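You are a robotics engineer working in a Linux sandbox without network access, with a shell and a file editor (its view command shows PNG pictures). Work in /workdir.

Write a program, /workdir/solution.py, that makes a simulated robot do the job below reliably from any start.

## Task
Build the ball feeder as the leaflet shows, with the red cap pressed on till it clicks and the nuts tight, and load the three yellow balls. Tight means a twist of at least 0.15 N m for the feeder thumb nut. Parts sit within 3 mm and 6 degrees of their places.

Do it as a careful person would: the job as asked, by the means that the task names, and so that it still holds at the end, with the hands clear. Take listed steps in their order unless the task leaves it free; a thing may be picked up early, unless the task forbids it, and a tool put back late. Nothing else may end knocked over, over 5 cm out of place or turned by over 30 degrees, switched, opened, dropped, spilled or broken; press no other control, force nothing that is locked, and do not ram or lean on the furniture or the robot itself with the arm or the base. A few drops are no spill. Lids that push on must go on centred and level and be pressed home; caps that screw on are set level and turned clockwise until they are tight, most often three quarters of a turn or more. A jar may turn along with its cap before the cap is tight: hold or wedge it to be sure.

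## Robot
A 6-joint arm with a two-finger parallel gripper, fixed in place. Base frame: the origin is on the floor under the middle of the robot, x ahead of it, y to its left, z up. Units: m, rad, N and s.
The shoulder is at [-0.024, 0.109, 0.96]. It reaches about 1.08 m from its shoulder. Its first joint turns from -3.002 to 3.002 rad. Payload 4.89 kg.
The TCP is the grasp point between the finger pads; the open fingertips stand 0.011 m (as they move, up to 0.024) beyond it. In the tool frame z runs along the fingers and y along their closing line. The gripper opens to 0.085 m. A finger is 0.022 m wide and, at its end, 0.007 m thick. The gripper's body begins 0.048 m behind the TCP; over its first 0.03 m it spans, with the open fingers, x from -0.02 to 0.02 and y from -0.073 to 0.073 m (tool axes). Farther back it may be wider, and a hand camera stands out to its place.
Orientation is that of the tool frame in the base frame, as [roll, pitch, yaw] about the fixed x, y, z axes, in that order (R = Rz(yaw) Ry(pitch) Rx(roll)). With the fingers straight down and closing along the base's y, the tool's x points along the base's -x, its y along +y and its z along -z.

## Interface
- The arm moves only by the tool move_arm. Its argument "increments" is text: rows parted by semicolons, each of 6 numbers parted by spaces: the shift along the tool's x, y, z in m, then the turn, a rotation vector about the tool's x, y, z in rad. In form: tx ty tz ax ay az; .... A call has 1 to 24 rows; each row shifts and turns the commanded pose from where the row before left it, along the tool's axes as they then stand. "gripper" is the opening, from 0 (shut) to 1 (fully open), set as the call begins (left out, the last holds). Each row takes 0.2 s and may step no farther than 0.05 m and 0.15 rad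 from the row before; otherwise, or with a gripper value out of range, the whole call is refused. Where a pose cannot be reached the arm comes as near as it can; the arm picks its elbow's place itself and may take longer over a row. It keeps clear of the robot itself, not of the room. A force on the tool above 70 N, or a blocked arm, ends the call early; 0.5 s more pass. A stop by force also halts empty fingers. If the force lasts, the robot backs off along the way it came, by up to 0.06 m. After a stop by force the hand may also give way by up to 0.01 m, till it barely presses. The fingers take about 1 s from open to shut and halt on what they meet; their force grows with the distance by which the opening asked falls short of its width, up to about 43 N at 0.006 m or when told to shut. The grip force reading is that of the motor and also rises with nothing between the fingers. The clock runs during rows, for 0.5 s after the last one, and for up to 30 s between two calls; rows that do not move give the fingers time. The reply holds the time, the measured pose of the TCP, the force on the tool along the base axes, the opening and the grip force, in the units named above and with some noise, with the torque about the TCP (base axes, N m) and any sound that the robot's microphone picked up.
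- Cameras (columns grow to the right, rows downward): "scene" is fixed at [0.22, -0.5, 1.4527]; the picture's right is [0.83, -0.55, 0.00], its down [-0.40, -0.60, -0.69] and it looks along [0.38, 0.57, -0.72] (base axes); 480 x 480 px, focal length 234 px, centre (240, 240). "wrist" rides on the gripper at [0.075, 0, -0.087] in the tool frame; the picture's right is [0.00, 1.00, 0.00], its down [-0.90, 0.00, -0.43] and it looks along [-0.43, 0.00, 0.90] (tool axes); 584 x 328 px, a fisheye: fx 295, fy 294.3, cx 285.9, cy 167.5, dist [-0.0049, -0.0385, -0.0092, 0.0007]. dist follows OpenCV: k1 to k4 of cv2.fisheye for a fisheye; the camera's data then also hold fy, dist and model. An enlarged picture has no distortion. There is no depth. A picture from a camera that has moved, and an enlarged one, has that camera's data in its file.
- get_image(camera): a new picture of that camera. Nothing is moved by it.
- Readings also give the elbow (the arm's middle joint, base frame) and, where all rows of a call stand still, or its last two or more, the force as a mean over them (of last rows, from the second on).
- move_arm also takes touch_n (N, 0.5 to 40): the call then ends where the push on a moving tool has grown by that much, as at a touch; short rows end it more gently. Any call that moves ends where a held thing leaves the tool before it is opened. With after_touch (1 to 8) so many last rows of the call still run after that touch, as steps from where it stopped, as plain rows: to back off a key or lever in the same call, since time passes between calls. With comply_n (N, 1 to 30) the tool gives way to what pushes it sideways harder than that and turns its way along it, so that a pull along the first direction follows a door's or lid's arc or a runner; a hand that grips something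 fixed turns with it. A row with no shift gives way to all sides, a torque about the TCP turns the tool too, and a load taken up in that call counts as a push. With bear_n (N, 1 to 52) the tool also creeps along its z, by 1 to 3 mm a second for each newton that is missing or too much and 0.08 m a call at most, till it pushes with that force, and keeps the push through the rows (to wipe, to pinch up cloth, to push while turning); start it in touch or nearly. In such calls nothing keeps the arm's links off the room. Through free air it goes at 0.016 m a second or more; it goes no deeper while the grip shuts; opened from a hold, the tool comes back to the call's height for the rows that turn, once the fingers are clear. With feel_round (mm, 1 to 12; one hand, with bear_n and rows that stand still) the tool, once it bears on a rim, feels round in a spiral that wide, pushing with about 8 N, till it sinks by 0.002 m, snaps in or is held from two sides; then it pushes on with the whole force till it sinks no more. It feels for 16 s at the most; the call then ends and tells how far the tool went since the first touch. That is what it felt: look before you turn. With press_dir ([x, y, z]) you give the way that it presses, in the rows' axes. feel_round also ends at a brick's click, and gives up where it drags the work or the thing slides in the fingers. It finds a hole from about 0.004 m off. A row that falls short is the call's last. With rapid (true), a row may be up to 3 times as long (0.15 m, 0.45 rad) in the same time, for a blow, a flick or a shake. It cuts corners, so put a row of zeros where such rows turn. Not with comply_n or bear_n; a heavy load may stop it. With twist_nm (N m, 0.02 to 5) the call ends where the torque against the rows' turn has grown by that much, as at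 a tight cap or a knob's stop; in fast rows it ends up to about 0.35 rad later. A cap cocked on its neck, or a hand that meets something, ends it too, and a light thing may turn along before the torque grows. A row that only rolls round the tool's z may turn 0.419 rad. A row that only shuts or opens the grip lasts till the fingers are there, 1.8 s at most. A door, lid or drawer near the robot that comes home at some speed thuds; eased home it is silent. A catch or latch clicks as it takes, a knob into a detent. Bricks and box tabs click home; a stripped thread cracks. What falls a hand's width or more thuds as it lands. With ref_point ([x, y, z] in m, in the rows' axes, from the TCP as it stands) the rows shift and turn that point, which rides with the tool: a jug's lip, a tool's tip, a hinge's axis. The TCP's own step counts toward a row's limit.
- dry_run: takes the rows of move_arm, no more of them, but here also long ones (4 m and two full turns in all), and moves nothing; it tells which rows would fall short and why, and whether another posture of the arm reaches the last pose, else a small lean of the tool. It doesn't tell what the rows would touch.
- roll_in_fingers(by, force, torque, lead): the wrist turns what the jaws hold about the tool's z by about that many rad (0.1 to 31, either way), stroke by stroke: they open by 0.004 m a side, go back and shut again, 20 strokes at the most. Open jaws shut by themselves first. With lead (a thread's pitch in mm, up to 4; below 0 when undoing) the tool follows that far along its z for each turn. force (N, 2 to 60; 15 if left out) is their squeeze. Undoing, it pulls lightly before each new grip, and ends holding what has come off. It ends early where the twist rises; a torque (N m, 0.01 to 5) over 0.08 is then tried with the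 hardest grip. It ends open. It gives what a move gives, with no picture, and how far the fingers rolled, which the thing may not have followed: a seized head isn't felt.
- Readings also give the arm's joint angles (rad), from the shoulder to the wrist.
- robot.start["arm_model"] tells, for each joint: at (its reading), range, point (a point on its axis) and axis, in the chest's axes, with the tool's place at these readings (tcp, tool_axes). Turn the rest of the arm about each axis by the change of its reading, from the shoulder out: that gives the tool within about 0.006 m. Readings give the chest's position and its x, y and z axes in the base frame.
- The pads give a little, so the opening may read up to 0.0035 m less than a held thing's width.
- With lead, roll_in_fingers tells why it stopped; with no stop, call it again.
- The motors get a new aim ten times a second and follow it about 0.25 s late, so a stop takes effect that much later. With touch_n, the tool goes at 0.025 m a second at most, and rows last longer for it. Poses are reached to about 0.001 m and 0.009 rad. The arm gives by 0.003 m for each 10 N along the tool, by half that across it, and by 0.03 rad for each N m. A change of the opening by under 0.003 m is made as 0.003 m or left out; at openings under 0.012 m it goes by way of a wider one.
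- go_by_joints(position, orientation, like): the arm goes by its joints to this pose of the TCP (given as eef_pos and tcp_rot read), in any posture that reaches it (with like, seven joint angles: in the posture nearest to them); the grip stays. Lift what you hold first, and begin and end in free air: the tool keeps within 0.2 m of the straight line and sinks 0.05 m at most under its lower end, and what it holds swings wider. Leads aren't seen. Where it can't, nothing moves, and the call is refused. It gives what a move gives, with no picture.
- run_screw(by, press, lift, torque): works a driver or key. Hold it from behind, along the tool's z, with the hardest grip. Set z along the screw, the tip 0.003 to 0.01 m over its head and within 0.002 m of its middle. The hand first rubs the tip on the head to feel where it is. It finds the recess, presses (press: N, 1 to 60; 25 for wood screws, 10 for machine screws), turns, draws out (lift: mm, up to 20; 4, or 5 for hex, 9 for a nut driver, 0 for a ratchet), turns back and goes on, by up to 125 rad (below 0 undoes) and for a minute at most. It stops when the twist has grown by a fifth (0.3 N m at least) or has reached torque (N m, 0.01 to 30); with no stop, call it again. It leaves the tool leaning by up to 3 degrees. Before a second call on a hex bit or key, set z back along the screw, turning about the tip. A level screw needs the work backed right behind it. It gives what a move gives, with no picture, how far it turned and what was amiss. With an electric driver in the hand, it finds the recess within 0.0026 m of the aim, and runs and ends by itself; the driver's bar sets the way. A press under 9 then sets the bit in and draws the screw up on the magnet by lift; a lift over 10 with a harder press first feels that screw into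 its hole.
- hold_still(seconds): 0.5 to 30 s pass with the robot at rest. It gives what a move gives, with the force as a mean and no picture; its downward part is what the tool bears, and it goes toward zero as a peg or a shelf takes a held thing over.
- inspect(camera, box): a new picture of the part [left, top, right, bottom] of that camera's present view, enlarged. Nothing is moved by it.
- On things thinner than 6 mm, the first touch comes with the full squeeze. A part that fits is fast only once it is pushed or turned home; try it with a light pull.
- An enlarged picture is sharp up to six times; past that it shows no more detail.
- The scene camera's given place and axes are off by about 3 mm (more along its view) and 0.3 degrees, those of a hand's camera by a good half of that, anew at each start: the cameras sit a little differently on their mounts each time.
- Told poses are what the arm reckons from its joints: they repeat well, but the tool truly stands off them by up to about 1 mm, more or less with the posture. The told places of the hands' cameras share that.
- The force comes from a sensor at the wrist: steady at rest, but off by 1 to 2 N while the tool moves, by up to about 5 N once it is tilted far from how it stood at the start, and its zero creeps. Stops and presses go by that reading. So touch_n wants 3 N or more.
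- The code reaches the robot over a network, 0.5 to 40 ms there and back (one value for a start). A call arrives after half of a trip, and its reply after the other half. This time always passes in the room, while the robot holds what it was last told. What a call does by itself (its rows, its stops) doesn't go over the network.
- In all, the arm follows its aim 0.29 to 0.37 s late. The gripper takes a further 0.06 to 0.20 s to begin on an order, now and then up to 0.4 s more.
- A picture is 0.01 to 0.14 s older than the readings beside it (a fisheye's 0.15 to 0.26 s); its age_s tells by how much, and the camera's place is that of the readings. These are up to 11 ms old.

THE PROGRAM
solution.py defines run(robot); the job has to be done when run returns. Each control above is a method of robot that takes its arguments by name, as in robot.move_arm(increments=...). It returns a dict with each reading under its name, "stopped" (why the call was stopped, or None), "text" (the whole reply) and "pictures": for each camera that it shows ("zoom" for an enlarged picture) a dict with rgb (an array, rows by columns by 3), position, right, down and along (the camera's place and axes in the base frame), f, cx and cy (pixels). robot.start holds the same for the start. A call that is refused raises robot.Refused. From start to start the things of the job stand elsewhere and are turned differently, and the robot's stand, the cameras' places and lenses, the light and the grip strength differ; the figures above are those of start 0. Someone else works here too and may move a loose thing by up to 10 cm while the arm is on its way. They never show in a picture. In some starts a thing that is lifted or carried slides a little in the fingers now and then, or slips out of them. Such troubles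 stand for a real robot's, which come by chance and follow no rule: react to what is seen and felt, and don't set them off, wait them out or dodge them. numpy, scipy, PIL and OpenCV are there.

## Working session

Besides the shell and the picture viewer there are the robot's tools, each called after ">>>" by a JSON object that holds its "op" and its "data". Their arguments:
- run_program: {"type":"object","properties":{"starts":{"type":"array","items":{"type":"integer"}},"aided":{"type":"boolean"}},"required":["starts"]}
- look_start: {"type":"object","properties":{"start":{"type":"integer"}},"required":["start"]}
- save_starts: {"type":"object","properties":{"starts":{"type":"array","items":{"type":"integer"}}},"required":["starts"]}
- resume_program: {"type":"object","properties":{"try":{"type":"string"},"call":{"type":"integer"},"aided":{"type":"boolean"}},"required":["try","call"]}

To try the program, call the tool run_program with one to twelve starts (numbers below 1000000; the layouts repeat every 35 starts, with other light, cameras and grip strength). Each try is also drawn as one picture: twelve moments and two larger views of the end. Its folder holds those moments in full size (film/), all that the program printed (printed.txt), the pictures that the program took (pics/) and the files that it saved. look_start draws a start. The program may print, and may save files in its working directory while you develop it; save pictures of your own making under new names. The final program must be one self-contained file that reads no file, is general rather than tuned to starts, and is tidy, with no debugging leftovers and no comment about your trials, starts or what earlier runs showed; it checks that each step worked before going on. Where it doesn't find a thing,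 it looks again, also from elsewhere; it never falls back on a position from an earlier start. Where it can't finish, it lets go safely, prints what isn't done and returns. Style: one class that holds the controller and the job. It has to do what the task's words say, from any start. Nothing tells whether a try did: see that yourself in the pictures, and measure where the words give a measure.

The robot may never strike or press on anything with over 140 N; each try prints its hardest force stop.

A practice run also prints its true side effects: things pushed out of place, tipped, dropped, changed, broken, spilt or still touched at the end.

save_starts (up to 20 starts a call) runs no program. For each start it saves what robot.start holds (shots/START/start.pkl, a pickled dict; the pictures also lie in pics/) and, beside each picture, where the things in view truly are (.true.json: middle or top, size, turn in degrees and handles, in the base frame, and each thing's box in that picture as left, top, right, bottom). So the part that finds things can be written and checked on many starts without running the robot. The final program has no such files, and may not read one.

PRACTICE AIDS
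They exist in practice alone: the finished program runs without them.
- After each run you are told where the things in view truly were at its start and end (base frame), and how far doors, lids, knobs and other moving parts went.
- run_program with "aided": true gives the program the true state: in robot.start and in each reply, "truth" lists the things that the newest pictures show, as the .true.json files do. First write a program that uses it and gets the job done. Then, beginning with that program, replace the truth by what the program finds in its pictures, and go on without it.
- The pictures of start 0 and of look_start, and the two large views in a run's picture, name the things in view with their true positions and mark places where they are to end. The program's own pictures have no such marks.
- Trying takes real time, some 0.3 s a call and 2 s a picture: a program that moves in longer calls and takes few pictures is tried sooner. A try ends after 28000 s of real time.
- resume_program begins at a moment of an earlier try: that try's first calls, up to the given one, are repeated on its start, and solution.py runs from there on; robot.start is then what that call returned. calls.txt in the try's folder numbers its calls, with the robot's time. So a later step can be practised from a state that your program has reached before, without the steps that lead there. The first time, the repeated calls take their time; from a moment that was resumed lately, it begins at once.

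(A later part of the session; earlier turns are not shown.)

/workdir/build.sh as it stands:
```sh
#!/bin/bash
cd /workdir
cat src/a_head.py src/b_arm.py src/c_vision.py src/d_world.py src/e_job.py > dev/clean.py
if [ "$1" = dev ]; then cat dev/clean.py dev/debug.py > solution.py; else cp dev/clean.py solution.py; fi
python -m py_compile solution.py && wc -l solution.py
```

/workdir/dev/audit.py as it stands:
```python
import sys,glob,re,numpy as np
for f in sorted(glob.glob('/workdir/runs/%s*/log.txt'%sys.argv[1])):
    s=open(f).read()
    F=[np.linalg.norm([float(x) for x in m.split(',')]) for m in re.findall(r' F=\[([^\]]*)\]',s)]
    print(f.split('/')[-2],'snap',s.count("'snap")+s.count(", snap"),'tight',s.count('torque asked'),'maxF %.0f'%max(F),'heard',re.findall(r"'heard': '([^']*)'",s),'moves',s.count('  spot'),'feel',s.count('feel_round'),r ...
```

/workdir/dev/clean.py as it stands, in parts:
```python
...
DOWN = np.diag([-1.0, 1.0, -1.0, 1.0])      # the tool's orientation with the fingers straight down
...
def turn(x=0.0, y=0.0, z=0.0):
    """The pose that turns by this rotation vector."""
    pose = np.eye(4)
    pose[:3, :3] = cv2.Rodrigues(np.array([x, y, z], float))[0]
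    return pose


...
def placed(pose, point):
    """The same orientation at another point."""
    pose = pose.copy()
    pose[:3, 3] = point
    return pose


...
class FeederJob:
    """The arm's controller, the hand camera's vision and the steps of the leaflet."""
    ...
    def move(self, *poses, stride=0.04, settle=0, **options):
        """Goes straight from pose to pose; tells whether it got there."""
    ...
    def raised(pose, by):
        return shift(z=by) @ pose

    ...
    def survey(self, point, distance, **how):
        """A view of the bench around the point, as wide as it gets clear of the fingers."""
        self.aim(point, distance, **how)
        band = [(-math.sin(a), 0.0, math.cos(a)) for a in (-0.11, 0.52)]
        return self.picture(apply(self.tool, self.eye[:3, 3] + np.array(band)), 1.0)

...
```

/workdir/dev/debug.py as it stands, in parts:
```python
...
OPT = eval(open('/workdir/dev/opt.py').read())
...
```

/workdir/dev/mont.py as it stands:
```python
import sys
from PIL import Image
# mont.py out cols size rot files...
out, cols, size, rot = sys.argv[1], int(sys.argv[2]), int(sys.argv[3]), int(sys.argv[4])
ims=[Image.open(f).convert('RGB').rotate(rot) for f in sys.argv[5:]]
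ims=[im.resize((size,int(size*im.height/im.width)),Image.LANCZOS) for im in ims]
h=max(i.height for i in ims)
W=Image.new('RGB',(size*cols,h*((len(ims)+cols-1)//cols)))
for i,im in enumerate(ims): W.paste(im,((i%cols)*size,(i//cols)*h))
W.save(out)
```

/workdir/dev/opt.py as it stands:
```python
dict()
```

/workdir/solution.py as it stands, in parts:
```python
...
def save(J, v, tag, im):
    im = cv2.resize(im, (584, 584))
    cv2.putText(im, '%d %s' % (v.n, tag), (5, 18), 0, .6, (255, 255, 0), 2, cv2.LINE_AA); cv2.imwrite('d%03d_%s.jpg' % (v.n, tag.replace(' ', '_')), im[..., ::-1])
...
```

```bash
cd /workdir; ls shots/3 shots/3/pics
```

```text
shots/3:
pics
start.pkl

shots/3/pics:
000_scene.json
000_scene.png
000_scene.true.json
000_wrist.json
000_wrist.png
000_wrist.true.json
```

```bash
cd /workdir && cat > dev/t_leaf.py <<'E'


def run(robot):
    J = FeederJob(robot)
    J.move(J.raised(J.order, 0.1))
    view = J.survey(np.r_[0.65, 0.15, J.bench], 0.6)
    from PIL import Image
    pose = placed(turn(y=-0.75) @ turn(z=math.pi * 0.9) @ DOWN, [0.52, 0.17, 1.15])
    pose = placed(turn(y=-0.75) @ DOWN, [0.55, 0.17, 1.08])
    J.move(pose, settle=3)
    r = robot.inspect(camera='wrist', box=[150, 0, 430, 280])
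    Image.fromarray(r['pictures']['zoom']['rgb']).save('leaf.png')
    r = robot.get_image(camera='wrist')
    Image.fromarray(r['pictures']['wrist']['rgb']).save('whole.png')
E
cat dev/clean.py dev/t_leaf.py > solution.py
```

```text
(no output)
```

>>> {"op": "run_program", "data": {"starts": [21,23,30,34]}}

```text
start 21: the program ran to its end; ended at 8 s after 7 calls; force stops 0; side effects: none; picture: runs/029_start21/film.png
truly, at the start (base frame, m): feeder base middle [0.579, 0.194, 0.809], turned -90.0 degrees; gear motor middle [0.703, 0.602, 0.801], turned 32.0 degrees; ball chute middle [0.493, -0.052, 0.764], turned -91.0 degrees; lower deck middle [0.506, 0.397, 0.757], turned -8.0 degrees; pocket disc middle [0.528, 0.593, 0.757], turned -71.0 degrees; top deck middle [0.704, 0.415, 0.756], turned -91.0 degrees; long spacer middle [0.686, 0.05, 0.779], turned -90.0 degrees; short spacer middle [0.63, 0.05, 0.769], turned -90.0 degrees; feeder ball middle [0.561, -0.19, 0.768], turned -163.0 degrees; long spacer middle [0.686, 0.0, 0.779], turned -90.0 degrees; short spacer middle [0.477, 0.064, 0.769], turned -94.0 degrees; feeder ball middle [0.721, -0.203, 0.768], turned -16.0 degrees; long spacer middle [0.686, -0.05, 0.779], turned -90.0 degrees; short spacer middle [0.545, 0.002, 0.769], turned -89.0 degrees; feeder ball middle [0.658, -0.19, 0.768], turned -90.0 degrees; feeder tube middle [0.683, -0.118, 0.788], turned -90.0 degrees
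truly, at the end (base frame, m): feeder base middle [0.579, 0.194, 0.809], turned -90.0 degrees; gear motor middle [0.703, 0.602, 0.801], turned 32.0 degrees; ball chute middle [0.493, -0.052, 0.764], turned -91.0 degrees; lower deck middle [0.506, 0.397, 0.757], turned -8.0 degrees; pocket disc middle [0.528, 0.593, 0.757], turned -71.0 degrees; top deck middle [0.704, 0.415, 0.756], turned -91.0 degrees; long spacer middle [0.686, 0.05, 0.779], turned -90.0 degrees; short spacer middle [0.63, 0.05, 0.769], turned -90.0 degrees; feeder ball middle [0.561, -0.19, 0.768], turned -163.0 degrees; long spacer middle [0.686, 0.0, 0.779], turned -90.0 degrees; short spacer middle [0.477, 0.064, 0.769], turned -94.0 degrees; feeder ball middle [0.721, -0.203, 0.768], turned -16.0 degrees; long spacer middle [0.686, -0.05, 0.779], turned -90.0 degrees; short spacer middle [0.545, 0.002, 0.769], turned -89.0 degrees; feeder ball middle [0.658, -0.19, 0.768], turned -90.0 degrees; feeder tube middle [0.683, -0.118, 0.788], turned -90.0 degrees

start 23: the program ran to its end; ended at 9 s after 7 calls; force stops 0; side effects: none; picture: runs/029_start23/film.png
truly, at the start (base frame, m): feeder base middle [0.69, 0.208, 0.809], turned -92.0 degrees; gear motor middle [0.788, 0.585, 0.801], turned -78.0 degrees; ball chute middle [0.606, -0.037, 0.764], turned -90.0 degrees; lower deck middle [0.618, 0.41, 0.757], turned -90.0 degrees; pocket disc middle [0.62, 0.586, 0.757], turned -70.0 degrees; top deck middle [0.798, 0.41, 0.756], turned -90.0 degrees; long spacer middle [0.78, 0.062, 0.779], turned -90.0 degrees; feeder ball middle [0.609, -0.114, 0.768], turned 8.0 degrees; long spacer middle [0.781, 0.012, 0.779], turned -90.0 degrees; short spacer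 middle [0.725, 0.012, 0.769], turned -90.0 degrees; feeder ball middle [0.68, -0.179, 0.768], turned -90.0 degrees; long spacer middle [0.781, -0.038, 0.779], turned -90.0 degrees; short spacer middle [0.725, -0.038, 0.769], turned -90.0 degrees; feeder ball middle [0.786, -0.188, 0.768], turned -89.0 degrees; feeder tube middle [0.809, -0.091, 0.788], turned -5.0 degrees; loading collar middle [0.688, -0.111, 0.761], turned -90.0 degrees
truly, at the end (base frame, m): feeder base middle [0.69, 0.208, 0.809], turned -92.0 degrees; gear motor middle [0.788, 0.585, 0.801], turned -78.0 degrees; ball chute middle [0.606, -0.037, 0.764], turned -90.0 degrees; lower deck middle [0.618, 0.41, 0.757], turned -90.0 degrees; pocket disc middle [0.62, 0.586, 0.757], turned -70.0 degrees; top deck middle [0.798, 0.41, 0.756], turned -90.0 degrees; long spacer middle [0.78, 0.062, 0.779], turned -90.0 degrees; short spacer middle [0.731, 0.071, 0.769], turned -158.0 degrees; feeder ball middle [0.609, -0.114, 0.768], turned 8.0 degrees; long spacer middle [0.781, 0.012, 0.779], turned -90.0 degrees; short spacer middle [0.725, 0.012, 0.769], turned -90.0 degrees; feeder ball middle [0.68, -0.179, 0.768], turned -90.0 degrees; long spacer middle [0.781, -0.038, 0.779], turned -90.0 degrees; short spacer middle [0.725, -0.038, 0.769], turned -90.0 degrees; feeder ball middle [0.786, -0.188, 0.768], turned -89.0 degrees; feeder tube middle [0.809, -0.091, 0.788], turned -5.0 degrees

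start 30: the program ran to its end; ended at 11 s after 7 calls; force stops 0; side effects: none; picture: runs/029_start30/film.png
truly, at the start (base frame, m): feeder base middle [0.712, 0.199, 0.809], turned -86.0 degrees; gear motor middle [0.788, 0.585, 0.801], turned -78.0 degrees; ball chute middle [0.611, -0.048, 0.764], turned -90.0 degrees; lower deck middle [0.618, 0.41, 0.757], turned -90.0 degrees; pocket disc middle [0.595, 0.599, 0.757], turned 67.0 degrees; top deck middle [0.798, 0.41, 0.756], turned -90.0 degrees; long spacer middle [0.786, 0.05, 0.779], turned -90.0 degrees; short spacer middle [0.729, 0.073, 0.769], turned -126.0 degrees; feeder ball middle [0.583, -0.154, 0.768], turned -178.0 degrees; long spacer middle [0.786, 0.0, 0.779], turned -90.0 degrees; short spacer middle [0.661, -0.112, 0.769], turned 119.0 degrees; feeder ball middle [0.645, -0.193, 0.768], turned 70.0 degrees; long spacer middle [0.786, -0.05, 0.779], turned -90.0 degrees; short spacer middle [0.603, -0.109, 0.769], turned -82.0 degrees; feeder ball middle [0.796, -0.194, 0.768], turned -42.0 degrees; feeder tube middle [0.799, -0.122, 0.788], turned 110.0 degrees
truly, at the end (base frame, m): feeder base middle [0.712, 0.199, 0.809], turned -86.0 degrees; gear motor middle [0.788, 0.585, 0.801], turned -78.0 degrees; ball chute middle [0.611, -0.048, 0.764], turned -90.0 degrees; lower deck middle [0.618, 0.41, 0.757], turned -90.0 degrees; pocket disc middle [0.595, 0.599, 0.757], turned 67.0 degrees; top deck middle [0.798, 0.41, 0.756], turned -90.0 degrees; long spacer middle [0.786, 0.05, 0.779], turned -90.0 degrees; short spacer middle [0.729, 0.073, 0.769], turned -126.0 degrees; feeder ball middle [0.583, -0.154, 0.768], turned -178.0 degrees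; long spacer middle [0.786, 0.0, 0.779], turned -90.0 degrees; short spacer middle [0.661, -0.112, 0.769], turned 119.0 degrees; feeder ball middle [0.645, -0.193, 0.768], turned 70.0 degrees; long spacer middle [0.786, -0.05, 0.779], turned -90.0 degrees; short spacer middle [0.603, -0.109, 0.769], turned -82.0 degrees; feeder ball middle [0.796, -0.194, 0.768], turned -42.0 degrees; feeder tube middle [0.799, -0.122, 0.788], turned 110.0 degrees

start 34: the program ran to its end; ended at 8 s after 7 calls; force stops 0; side effects: none; picture: runs/029_start34/film.png
truly, at the start (base frame, m): feeder base middle [0.681, 0.143, 0.809], turned -90.0 degrees; gear motor middle [0.749, 0.504, 0.801], turned 172.0 degrees; ball chute middle [0.596, -0.14, 0.764], turned 67.0 degrees; lower deck middle [0.586, 0.354, 0.757], turned 176.0 degrees; pocket disc middle [0.62, 0.544, 0.757], turned -70.0 degrees; top deck middle [0.799, 0.369, 0.756], turned -90.0 degrees; long spacer middle [0.786, 0.0, 0.779], turned -90.0 degrees; short spacer middle [0.615, -0.052, 0.769], turned -106.0 degrees; feeder ball middle [0.577, -0.225, 0.768], turned 163.0 degrees; long spacer middle [0.786, -0.05, 0.779], turned -90.0 degrees; short spacer middle [0.741, -0.012, 0.769], turned 68.0 degrees; feeder ball middle [0.684, -0.24, 0.768], turned -90.0 degrees; long spacer middle [0.786, -0.1, 0.779], turned -90.0 degrees; short spacer middle [0.819, 0.033, 0.761], turned 83.0 degrees; feeder ball middle [0.784, -0.253, 0.768], turned -148.0 degrees; feeder tube middle [0.788, -0.149, 0.788], turned 13.0 degrees
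truly, at the end (base frame, m): feeder base middle [0.681, 0.143, 0.809], turned -90.0 degrees; gear motor middle [0.749, 0.504, 0.801], turned 172.0 degrees; ball chute middle [0.596, -0.14, 0.764], turned 67.0 degrees; lower deck middle [0.586, 0.354, 0.757], turned 176.0 degrees; pocket disc middle [0.62, 0.544, 0.757], turned -70.0 degrees; top deck middle [0.799, 0.369, 0.756], turned -90.0 degrees; long spacer middle [0.786, 0.0, 0.779], turned -90.0 degrees; short spacer middle [0.615, -0.052, 0.769], turned -106.0 degrees; feeder ball middle [0.577, -0.225, 0.768], turned 163.0 degrees; long spacer middle [0.786, -0.05, 0.779], turned -90.0 degrees; short spacer middle [0.741, -0.012, 0.769], turned 68.0 degrees; feeder ball middle [0.684, -0.24, 0.768], turned -90.0 degrees; long spacer middle [0.786, -0.1, 0.779], turned -90.0 degrees; short spacer middle [0.819, 0.033, 0.761], turned 83.0 degrees; feeder ball middle [0.784, -0.253, 0.768], turned -148.0 degrees; feeder tube middle [0.788, -0.149, 0.788], turned 13.0 degrees
```

```bash
cd /workdir && ./build.sh; python3 dev/mont.py /tmp/a.png 2 800 180 runs/029_start*/leaf.png
```

```text
1699 solution.py
```

View /tmp/a.png

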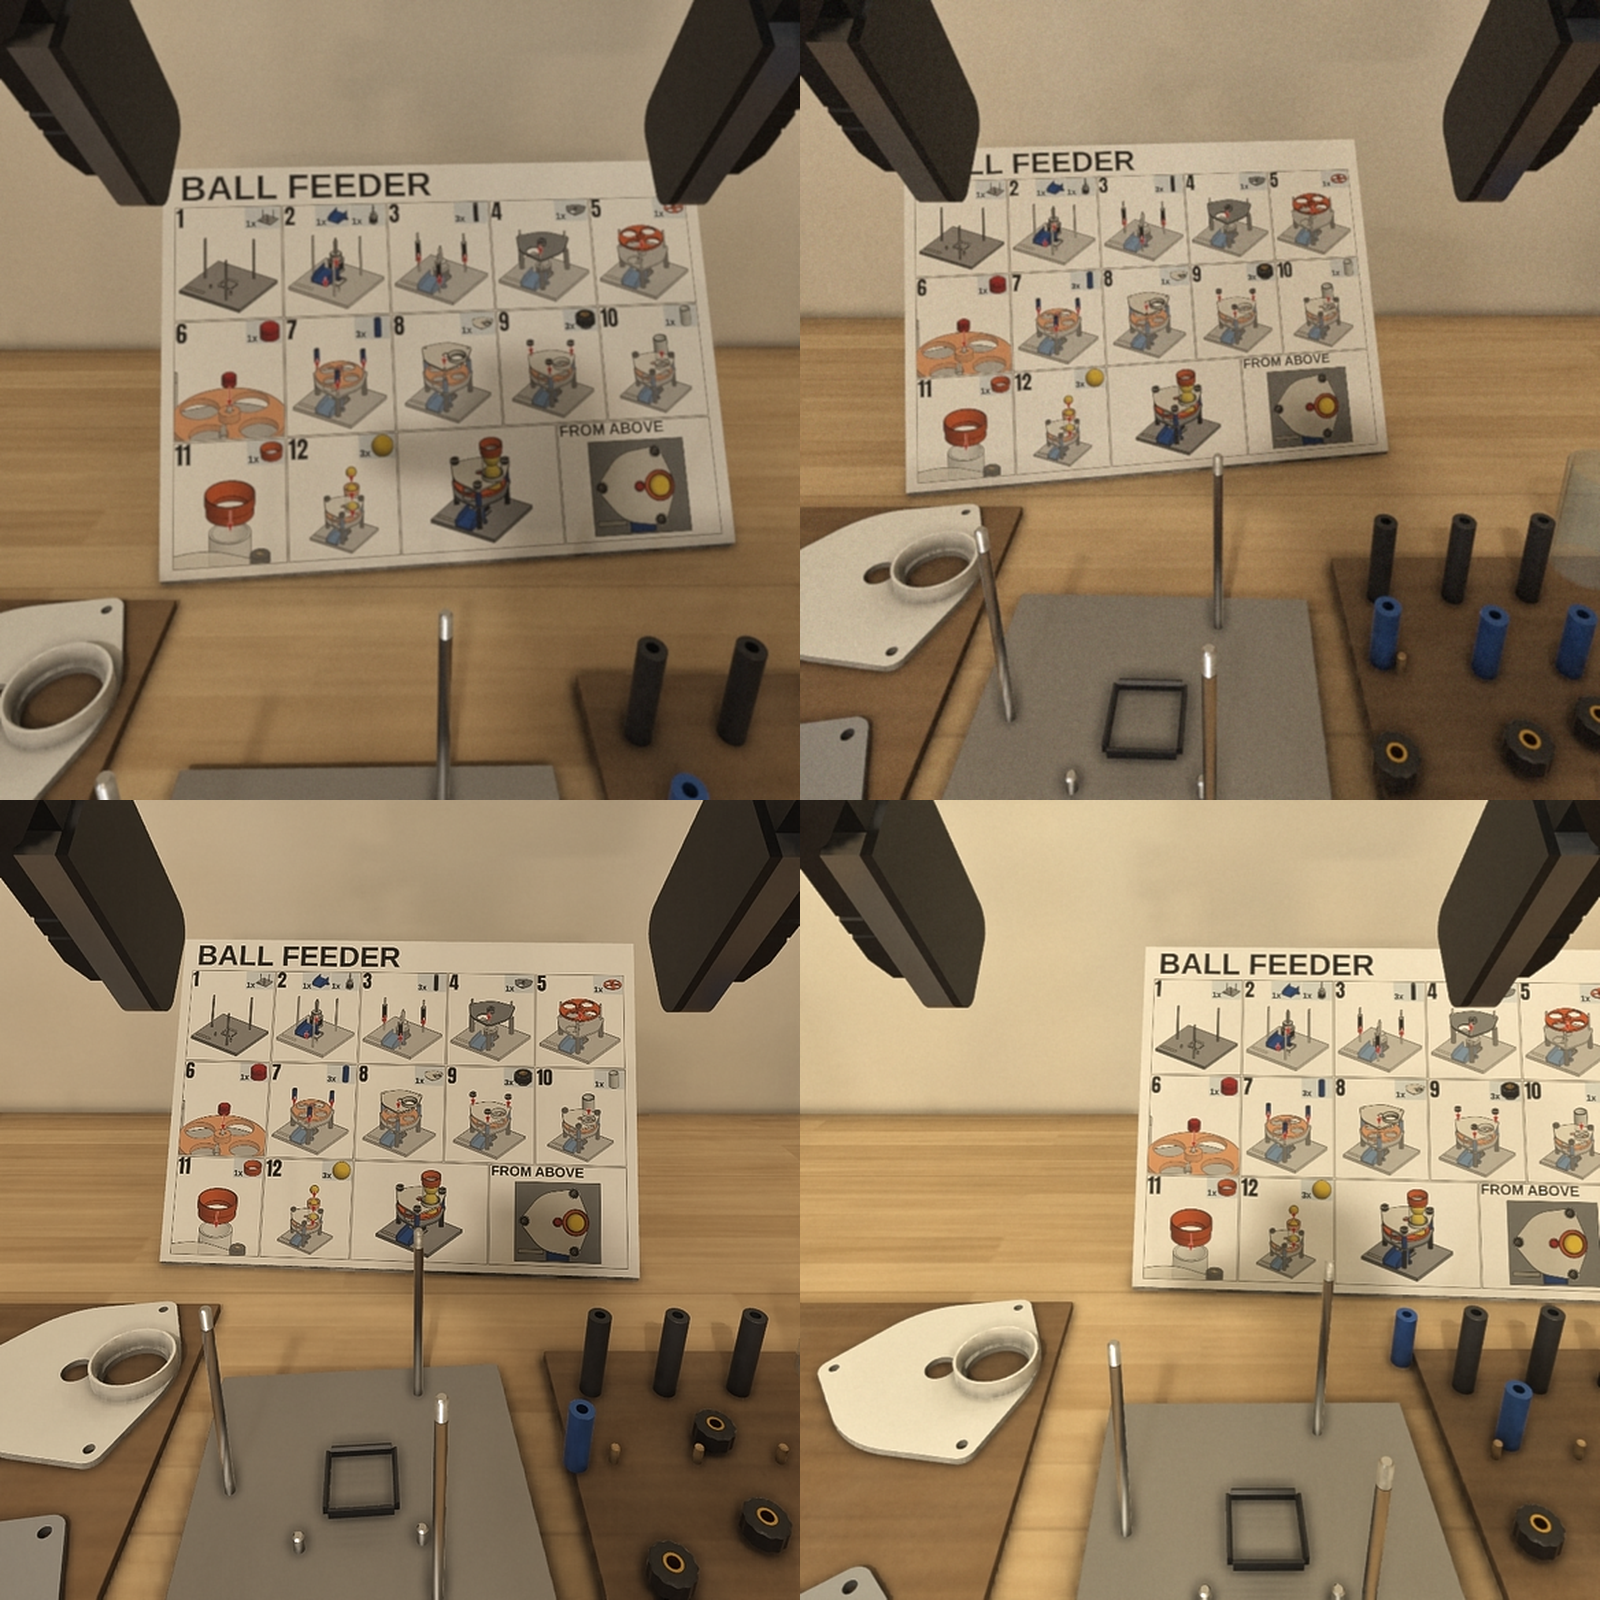

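```bash
cd /workdir && cat > build.sh <<'E'
#!/bin/bash
cd /workdir
cat src/a_head.py src/b_arm.py src/c_vision.py src/d_world.py src/e_job.py > dev/clean.py
if [ "$1" = dev ]; then cat dev/clean.py dev/debug.py | sed "s|^OPT = eval.*|OPT = $(cat dev/opt.py)|" > solution.py; else cp dev/clean.py solution.py; fi
python -m py_compile solution.py && wc -l solution.py
E
./build.sh dev; grep -n "^OPT" solution.py
```

```text
1825 solution.py
1705:OPT = dict()
```

>>> {"op": "run_program", "data": {"starts": [45,106,108,112,116,119,123,124]}}

```text
start 45: the program ran to its end; ended at 1539 s after 603 calls; force stops 0; side effects: none; picture: runs/030_start45/film.png
truly, at the start (base frame, m): feeder base middle [0.653, 0.109, 0.809], turned 4.0 degrees; gear motor middle [0.738, 0.485, 0.801], turned -78.0 degrees; ball chute middle [0.561, -0.148, 0.764], turned -90.0 degrees; lower deck middle [0.568, 0.31, 0.757], turned -90.0 degrees; pocket disc middle [0.633, 0.502, 0.757], turned -94.0 degrees; top deck middle [0.748, 0.31, 0.756], turned -90.0 degrees; long spacer middle [0.736, -0.05, 0.779], turned -90.0 degrees; short spacer middle [0.674, -0.034, 0.769], turned 33.0 degrees; feeder ball middle [0.54, -0.303, 0.768], turned 139.0 degrees; long spacer middle [0.736, -0.1, 0.779], turned -90.0 degrees; short spacer middle [0.501, -0.212, 0.747], turned 95.0 degrees; feeder ball middle [0.667, -0.292, 0.768], turned -166.0 degrees; long spacer middle [0.736, -0.15, 0.779], turned -90.0 degrees; short spacer middle [0.546, -0.073, 0.769], turned -2.0 degrees; feeder ball middle [0.772, -0.304, 0.768], turned -72.0 degrees; feeder tube middle [0.747, -0.2, 0.788], turned 5.0 degrees
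truly, at the end (base frame, m): feeder base middle [0.653, 0.109, 0.809], turned 4.0 degrees; gear motor middle [0.653, 0.11, 0.805], turned -86.0 degrees; lower deck middle [0.645, 0.109, 0.823], turned 4.0 degrees; pocket disc middle [0.653, 0.11, 0.842], turned -86.0 degrees; top deck middle [0.645, 0.109, 0.869], turned 4.0 degrees; short spacer middle [0.579, 0.104, 0.84], turned 40.0 degrees; long spacer middle [0.579, 0.104, 0.783], turned -100.0 degrees; feeder ball middle [0.693, 0.111, 0.879], turned -148.0 degrees; long spacer middle [0.685, 0.176, 0.783], turned -23.0 degrees; short spacer middle [0.686, 0.176, 0.84], turned 65.0 degrees; feeder ball middle [0.693, 0.113, 0.919], turned -65.0 degrees; feeder tube middle [0.693, 0.112, 0.906], turned 17.0 degrees; loading collar middle [0.693, 0.112, 0.949], turned -45.0 degrees; feeder thumb nut middle [0.686, 0.176, 0.874], turned -12.0 degrees; feeder thumb nut middle [0.694, 0.048, 0.874], turned -71.0 degrees; feeder thumb nut middle [0.579, 0.104, 0.874], turned 28.0 degrees
Trying again: the ball slipped out of the fingers.
The feeder is built and loaded.

start 106: the program ran to its end; ended at 902 s after 493 calls; force stops 0; side effects: none; picture: runs/030_start106/film.png
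truly, at the start (base frame, m): feeder base middle [0.668, 0.15, 0.809], turned -90.0 degrees; gear motor middle [0.704, 0.473, 0.801], turned 144.0 degrees; ball chute middle [0.536, -0.17, 0.764], turned 5.0 degrees; lower deck middle [0.536, 0.335, 0.757], turned -179.0 degrees; pocket disc middle [0.57, 0.536, 0.757], turned -70.0 degrees; top deck middle [0.748, 0.36, 0.756], turned -90.0 degrees; long spacer middle [0.736, 0.0, 0.779], turned -90.0 degrees; short spacer middle [0.801, -0.194, 0.747], turned 84.0 degrees; feeder ball middle [0.56, -0.24, 0.768], turned -90.0 degrees; long spacer middle [0.736, -0.05, 0.779], turned -90.0 degrees; short spacer middle [0.529, -0.053, 0.769], turned 129.0 degrees; feeder ball middle [0.634, -0.24, 0.768], turned -90.0 degrees; long spacer middle [0.736, -0.1, 0.779], turned -90.0 degrees; short spacer middle [0.629, -0.067, 0.769], turned -90.0 degrees; feeder ball middle [0.708, -0.24, 0.768], turned -90.0 degrees; feeder tube middle [0.825, -0.162, 0.763], turned -99.0 degrees
truly, at the end (base frame, m): feeder base middle [0.668, 0.15, 0.809], turned -90.0 degrees; ball chute middle [0.615, 0.15, 0.768], turned -90.0 degrees; lower deck middle [0.668, 0.158, 0.823], turned -90.0 degrees; pocket disc middle [0.668, 0.15, 0.842], turned -90.0 degrees; top deck middle [0.748, 0.36, 0.756], turned -90.0 degrees; short spacer middle [0.666, 0.114, 0.826], turned -38.0 degrees; feeder ball middle [0.56, -0.24, 0.768], turned -90.0 degrees; short spacer middle [0.668, 0.225, 0.84], turned 125.0 degrees; feeder ball middle [0.634, -0.24, 0.768], turned -90.0 degrees; long spacer middle [0.733, 0.113, 0.783], turned -84.0 degrees; short spacer middle [0.732, 0.113, 0.84], turned -85.0 degrees; feeder ball middle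 [0.708, -0.24, 0.768], turned -90.0 degrees; feeder tube middle [0.825, -0.162, 0.763], turned -99.0 degrees; loading collar middle [0.643, -0.172, 0.761], turned -90.0 degrees; feeder thumb nut middle [0.575, -0.1, 0.756], turned -82.0 degrees; feeder thumb nut middle [0.526, 0.033, 0.751], turned -68.0 degrees
Trying again: the short spacer does not show where it was.
Trying again: the short spacer slipped out of the fingers.
Trying again: the fingers can not get at the short spacer.
Trying again: the fingers can not get at the short spacer.
Trying again: no short spacer could be made out.
Trying again: no short spacer could be made out.
Trying again: no short spacer could be made out.
Giving up: the fingers can not get at the short spacer. Not fitted: short spacer, top deck, nut, nut, nut, tube, collar, ball, ball, ball.

start 108: the program ran to its end; ended at 1708 s after 671 calls; force stops 0; side effects: none; picture: runs/030_start108/film.png
truly, at the start (base frame, m): feeder base middle [0.683, 0.107, 0.809], turned -88.0 degrees; gear motor middle [0.788, 0.501, 0.801], turned -76.0 degrees; ball chute middle [0.598, -0.202, 0.764], turned 81.0 degrees; lower deck middle [0.624, 0.321, 0.757], turned -88.0 degrees; pocket disc middle [0.655, 0.497, 0.757], turned 22.0 degrees; top deck middle [0.804, 0.327, 0.756], turned -88.0 degrees; long spacer middle [0.786, -0.05, 0.779], turned -90.0 degrees; short spacer middle [0.597, -0.088, 0.769], turned 85.0 degrees; feeder ball middle [0.61, -0.29, 0.768], turned -90.0 degrees; long spacer middle [0.786, -0.1, 0.779], turned -90.0 degrees; short spacer middle [0.547, -0.135, 0.747], turned -91.0 degrees; feeder ball middle [0.735, -0.287, 0.768], turned 91.0 degrees; long spacer middle [0.786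, -0.15, 0.779], turned -90.0 degrees; short spacer middle [0.734, -0.137, 0.769], turned 114.0 degrees; feeder ball middle [0.81, -0.281, 0.768], turned 74.0 degrees; feeder tube middle [0.783, -0.218, 0.788], turned -90.0 degrees
truly, at the end (base frame, m): feeder base middle [0.683, 0.107, 0.809], turned -88.0 degrees; ball chute middle [0.63, 0.105, 0.768], turned -88.0 degrees; lower deck middle [0.683, 0.115, 0.823], turned -88.0 degrees; pocket disc middle [0.683, 0.107, 0.842], turned 1.0 degrees; top deck middle [0.683, 0.115, 0.869], turned -88.0 degrees; long spacer middle [0.621, 0.067, 0.783], turned -80.0 degrees; feeder ball middle [0.686, 0.066, 0.919], turned 23.0 degrees; long spacer middle [0.749, 0.072, 0.783], turned -38.0 degrees; feeder ball middle [0.685, 0.069, 0.879], turned 63.0 degrees; feeder tube middle [0.685, 0.067, 0.906], turned -79.0 degrees; loading collar middle [0.686, 0.067, 0.949], turned -51.0 degrees; feeder thumb nut middle [0.681, 0.181, 0.874], turned -97.0 degrees; feeder thumb nut middle [0.621, 0.068, 0.874], turned -9.0 degrees; feeder thumb nut middle [0.749, 0.072, 0.874], turned 163.0 degrees; shaft cap middle [0.683, 0.107, 0.858], turned -8.0 degrees; feeder parts board middle [0.698, -0.17, 0.75], turned -90.0 degrees
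Trying again: the cap has turned in the fingers.
The feeder is built and loaded.

start 112: the program ran to its end; ended at 1454 s after 586 calls; force stops 0; side effects: none; picture: runs/030_start112/film.png
truly, at the start (base frame, m): feeder base middle [0.718, 0.25, 0.809], turned -90.0 degrees; gear motor middle [0.804, 0.645, 0.801], turned -37.0 degrees; ball chute middle [0.631, 0.032, 0.764], turned 98.0 degrees; lower deck middle [0.618, 0.46, 0.757], turned -90.0 degrees; pocket disc middle [0.578, 0.654, 0.757], turned -166.0 degrees; top deck middle [0.798, 0.46, 0.756], turned -90.0 degrees; long spacer middle [0.812, 0.098, 0.779], turned -93.0 degrees; short spacer middle [0.714, 0.148, 0.756], turned 167.0 degrees; feeder ball middle [0.624, -0.133, 0.768], turned -93.0 degrees; long spacer middle [0.81, 0.048, 0.779], turned -93.0 degrees; short spacer middle [0.754, 0.051, 0.769], turned -93.0 degrees; feeder ball middle [0.698, -0.136, 0.768], turned -93.0 degrees; long spacer middle [0.807, -0.002, 0.779], turned -93.0 degrees; short spacer middle [0.714, 0.008, 0.769], turned 4.0 degrees; feeder ball middle [0.772, -0.14, 0.768], turned -93.0 degrees; feeder tube middle [0.801, -0.069, 0.788], turned -93.0 degrees
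truly, at the end (base frame, m): feeder base middle [0.717, 0.25, 0.809], turned -90.0 degrees; gear motor middle [0.717, 0.25, 0.805], turned 179.0 degrees; ball chute middle [0.665, 0.25, 0.768], turned -90.0 degrees; lower deck middle [0.717, 0.258, 0.823], turned -90.0 degrees; pocket disc middle [0.717, 0.251, 0.842], turned 179.0 degrees; top deck middle [0.717, 0.258, 0.869], turned -90.0 degrees; long spacer middle [0.782, 0.213, 0.783], turned -103.0 degrees; short spacer middle [0.653, 0.213, 0.84], turned 53.0 degrees; feeder ball middle [0.716, 0.209, 0.839], turned -138.0 degrees; feeder ball middle [0.718, 0.211, 0.879], turned 173.0 degrees; long spacer middle [0.653, 0.213, 0.783], turned -141.0 degrees; feeder ball middle [0.717, 0.209, 0.919], turned -128.0 degrees; feeder tube middle [0.717, 0.21, 0.906], turned -100.0 degrees; loading collar middle [0.717, 0.21, 0.949], turned -23.0 degrees; feeder thumb nut middle [0.781, 0.213, 0.874], turned 161.0 degrees; feeder thumb nut middle [0.653, 0.213, 0.874], turned -13.0 degrees
The feeder is built and loaded.

start 116: the program ran to its end; ended at 1736 s after 691 calls; force stops 0; side effects: none; picture: runs/030_start116/film.png
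truly, at the start (base frame, m): feeder base middle [0.622, 0.214, 0.809], turned -178.0 degrees; gear motor middle [0.741, 0.578, 0.801], turned -44.0 degrees; ball chute middle [0.561, -0.048, 0.764], turned -90.0 degrees; lower deck middle [0.573, 0.427, 0.757], turned -88.0 degrees; pocket disc middle [0.569, 0.603, 0.757], turned -68.0 degrees; top deck middle [0.753, 0.434, 0.756], turned -88.0 degrees; long spacer middle [0.736, 0.05, 0.779], turned -90.0 degrees; short spacer middle [0.704, 0.023, 0.769], turned 32.0 degrees; feeder ball middle [0.525, -0.189, 0.768], turned 52.0 degrees; long spacer middle [0.736, 0.0, 0.779], turned -90.0 degrees; short spacer middle [0.559, -0.137, 0.769], turned 8.0 degrees; feeder ball middle [0.634, -0.19, 0.768], turned -90.0 degrees; long spacer middle [0.736, -0.05, 0.779], turned -90.0 degrees; short spacer middle [0.524, 0.028, 0.769], turned 49.0 degrees; feeder ball middle [0.76, -0.185, 0.768], turned -54.0 degrees; feeder tube middle [0.8, 0.019, 0.784], turned 114.0 degrees
truly, at the end (base frame, m): feeder base middle [0.622, 0.214, 0.809], turned -178.0 degrees; lower deck middle [0.63, 0.215, 0.823], turned -178.0 degrees; pocket disc middle [0.622, 0.214, 0.842], turned -88.0 degrees; top deck middle [0.631, 0.214, 0.869], turned -178.0 degrees; feeder ball middle [0.585, 0.212, 0.879], turned 66.0 degrees; long spacer middle [0.587, 0.149, 0.783], turned -97.0 degrees; feeder ball middle [0.582, 0.213, 0.918], turned -97.0 degrees; feeder tube middle [0.583, 0.213, 0.906], turned 116.0 degrees; loading collar middle [0.583, 0.213, 0.949], turned -130.0 degrees; feeder thumb nut middle [0.583, 0.277, 0.874], turned -72.0 degrees; feeder thumb nut middle [0.696, 0.216, 0.874], turned 30.0 degrees; feeder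 thumb nut middle [0.587, 0.149, 0.874], turned -134.0 degrees; shaft cap middle [0.622, 0.214, 0.858], turned -34.0 degrees; feeder plate board middle [0.66, 0.51, 0.744], turned -88.0 degrees; ball feeder leaflet middle [0.977, 0.132, 0.873], turned -91.0 degrees
Trying again: the chute does not show where it was.
The feeder is built and loaded.

start 119: the program ran to its end; ended at 1490 s after 577 calls; force stops 0; side effects: none; picture: runs/030_start119/film.png
truly, at the start (base frame, m): feeder base middle [0.723, 0.196, 0.809], turned -90.0 degrees; gear motor middle [0.803, 0.604, 0.801], turned -50.0 degrees; ball chute middle [0.572, -0.058, 0.764], turned 89.0 degrees; lower deck middle [0.617, 0.406, 0.757], turned 179.0 degrees; pocket disc middle [0.658, 0.59, 0.757], turned 95.0 degrees; top deck middle [0.791, 0.432, 0.756], turned -90.0 degrees; feeder ball middle [0.61, -0.19, 0.768], turned -90.0 degrees; long spacer middle [0.786, 0.0, 0.779], turned -90.0 degrees; short spacer middle [0.626, -0.122, 0.769], turned 41.0 degrees; feeder ball middle [0.684, -0.19, 0.768], turned -90.0 degrees; long spacer middle [0.786, -0.05, 0.779], turned -90.0 degrees; feeder ball middle [0.758, -0.19, 0.768], turned -90.0 degrees; feeder tube middle [0.783, -0.118, 0.788], turned -90.0 degrees; loading collar middle [0.693, -0.122, 0.761], turned -90.0 degrees
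truly, at the end (base frame, m): feeder base middle [0.723, 0.196, 0.809], turned -90.0 degrees; ball chute middle [0.67, 0.196, 0.768], turned -90.0 degrees; lower deck middle [0.723, 0.204, 0.823], turned -90.0 degrees; pocket disc middle [0.723, 0.197, 0.842], turned 90.0 degrees; top deck middle [0.723, 0.204, 0.869], turned -90.0 degrees; feeder ball middle [0.722, 0.156, 0.918], turned -111.0 degrees; feeder tube middle [0.724, 0.156, 0.906], turned -90.0 degrees; loading collar middle [0.724, 0.157, 0.949], turned -24.0 degrees; feeder thumb nut middle [0.659, 0.159, 0.874], turned 165.0 degrees; feeder thumb nut middle [0.787, 0.159, 0.874], turned -20.0 degrees; feeder thumb nut middle [0.723, 0.27, 0.874], turned 11.0 degrees; shaft cap middle [0.723, 0.197, 0.858], turned 54.0 degrees; feeder parts board middle [0.698, -0.07, 0.75], turned -90.0 degrees; ball feeder leaflet middle [1.033, 0.25, 0.873], turned -83.0 degrees
The feeder is built and loaded.

start 123: the program ran to its end; ended at 1628 s after 653 calls; force stops 0; side effects: none; picture: runs/030_start123/film.png
truly, at the start (base frame, m): feeder base middle [0.723, 0.155, 0.809], turned -92.0 degrees; gear motor middle [0.847, 0.506, 0.801], turned -147.0 degrees; ball chute middle [0.676, -0.108, 0.764], turned -89.0 degrees; lower deck middle [0.672, 0.362, 0.757], turned -91.0 degrees; pocket disc middle [0.632, 0.552, 0.757], turned 81.0 degrees; top deck middle [0.852, 0.358, 0.756], turned -91.0 degrees; long spacer middle [0.849, -0.005, 0.779], turned -89.0 degrees; short spacer middle [0.683, 0.0, 0.769], turned -107.0 degrees; feeder ball middle [0.685, -0.2, 0.768], turned 26.0 degrees; long spacer middle [0.85, -0.055, 0.779], turned -89.0 degrees; short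 spacer middle [0.767, -0.125, 0.769], turned -9.0 degrees; feeder ball middle [0.753, -0.248, 0.768], turned -89.0 degrees; long spacer middle [0.851, -0.105, 0.779], turned -89.0 degrees; short spacer middle [0.795, -0.107, 0.769], turned -89.0 degrees; feeder ball middle [0.827, -0.246, 0.768], turned -89.0 degrees; feeder tube middle [0.85, -0.173, 0.788], turned -89.0 degrees
truly, at the end (base frame, m): feeder base middle [0.724, 0.154, 0.809], turned -92.0 degrees; ball chute middle [0.671, 0.156, 0.768], turned -92.0 degrees; lower deck middle [0.724, 0.163, 0.823], turned -92.0 degrees; pocket disc middle [0.724, 0.155, 0.842], turned 88.0 degrees; top deck middle [0.724, 0.162, 0.869], turned -92.0 degrees; short spacer middle [0.726, 0.228, 0.84], turned -109.0 degrees; long spacer middle [0.726, 0.229, 0.783], turned -94.0 degrees; feeder ball middle [0.721, 0.114, 0.879], turned -142.0 degrees; feeder ball middle [0.724, 0.115, 0.919], turned -107.0 degrees; feeder tube middle [0.723, 0.114, 0.906], turned -76.0 degrees; loading collar middle [0.723, 0.114, 0.949], turned -135.0 degrees; feeder thumb nut middle [0.658, 0.119, 0.874], turned 125.0 degrees; feeder thumb nut middle [0.787, 0.115, 0.874], turned 129.0 degrees; feeder thumb nut middle [0.726, 0.228, 0.874], turned 80.0 degrees; shaft cap middle [0.724, 0.154, 0.858], turned 104.0 degrees; feeder parts board middle [0.764, -0.127, 0.75], turned -89.0 degrees
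The feeder is built and loaded.

start 124: the program ran to its end; ended at 2790 s after 1134 calls; force stops 0; side effects: none; picture: runs/030_start124/film.png
truly, at the start (base frame, m): feeder base middle [0.604, 0.153, 0.809], turned 173.0 degrees; gear motor middle [0.649, 0.519, 0.801], turned 18.0 degrees; ball chute middle [0.516, -0.097, 0.764], turned -91.0 degrees; lower deck middle [0.519, 0.377, 0.757], turned -91.0 degrees; pocket disc middle [0.525, 0.553, 0.757], turned -71.0 degrees; top deck middle [0.699, 0.373, 0.756], turned -91.0 degrees; long spacer middle [0.693, -0.003, 0.779], turned -91.0 degrees; short spacer middle [0.545, 0.025, 0.769], turned 106.0 degrees; feeder ball middle [0.512, -0.239, 0.768], turned -91.0 degrees; long spacer middle [0.692, -0.053, 0.779], turned -91.0 degrees; short spacer middle [0.609, 0.019, 0.769], turned 107.0 degrees; feeder ball middle [0.586, -0.24, 0.768], turned -91.0 degrees; long spacer middle [0.691, -0.103, 0.779], turned -91.0 degrees; short spacer middle [0.624, -0.109, 0.769], turned 67.0 degrees; feeder ball middle [0.707, -0.247, 0.768], turned -28.0 degrees; feeder tube middle [0.686, -0.171, 0.788], turned -91.0 degrees
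truly, at the end (base frame, m): feeder base middle [0.598, 0.15, 0.809], turned 171.0 degrees; gear motor middle [0.599, 0.15, 0.805], turned -9.0 degrees; ball chute middle [0.607, 0.203, 0.768], turned 171.0 degrees; lower deck middle [0.607, 0.149, 0.823], turned 171.0 degrees; pocket disc middle [0.599, 0.15, 0.842], turned -99.0 degrees; top deck middle [0.606, 0.148, 0.869], turned 171.0 degrees; short spacer middle [0.672, 0.138, 0.84], turned 156.0 degrees; feeder ball middle [0.512, -0.239, 0.768], turned -91.0 degrees; long spacer middle [0.672, 0.138, 0.783], turned -35.0 degrees; feeder ball middle [0.586, -0.24, 0.768], turned -91.0 degrees; long spacer middle [0.552, 0.092, 0.783], turned -18.0 degrees; short spacer middle [0.552, 0.092, 0.84], turned -3.0 degrees; feeder ball middle [0.707, -0.247, 0.768], turned -28.0 degrees; feeder tube middle [0.686, -0.171, 0.788], turned -91.0 degrees; loading collar middle [0.596, -0.173, 0.761], turned -91.0 degrees; feeder thumb nut middle [0.552, 0.093, 0.874], turned 69.0 degrees
Trying again: the nut is not to be seen on its seat.
Trying again: the nut does not go onto its seat.
Trying again: the nut does not go onto its seat.
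Trying again: the nut does not go onto its seat.
Trying again: the nut does not go onto its seat.
Trying again: the nut does not go onto its seat.
Trying again: the nut does not go onto its seat.
Giving up: the nut does not go onto its seat. Not fitted: nut, nut, nut, tube, collar, ball, ball, ball.
```

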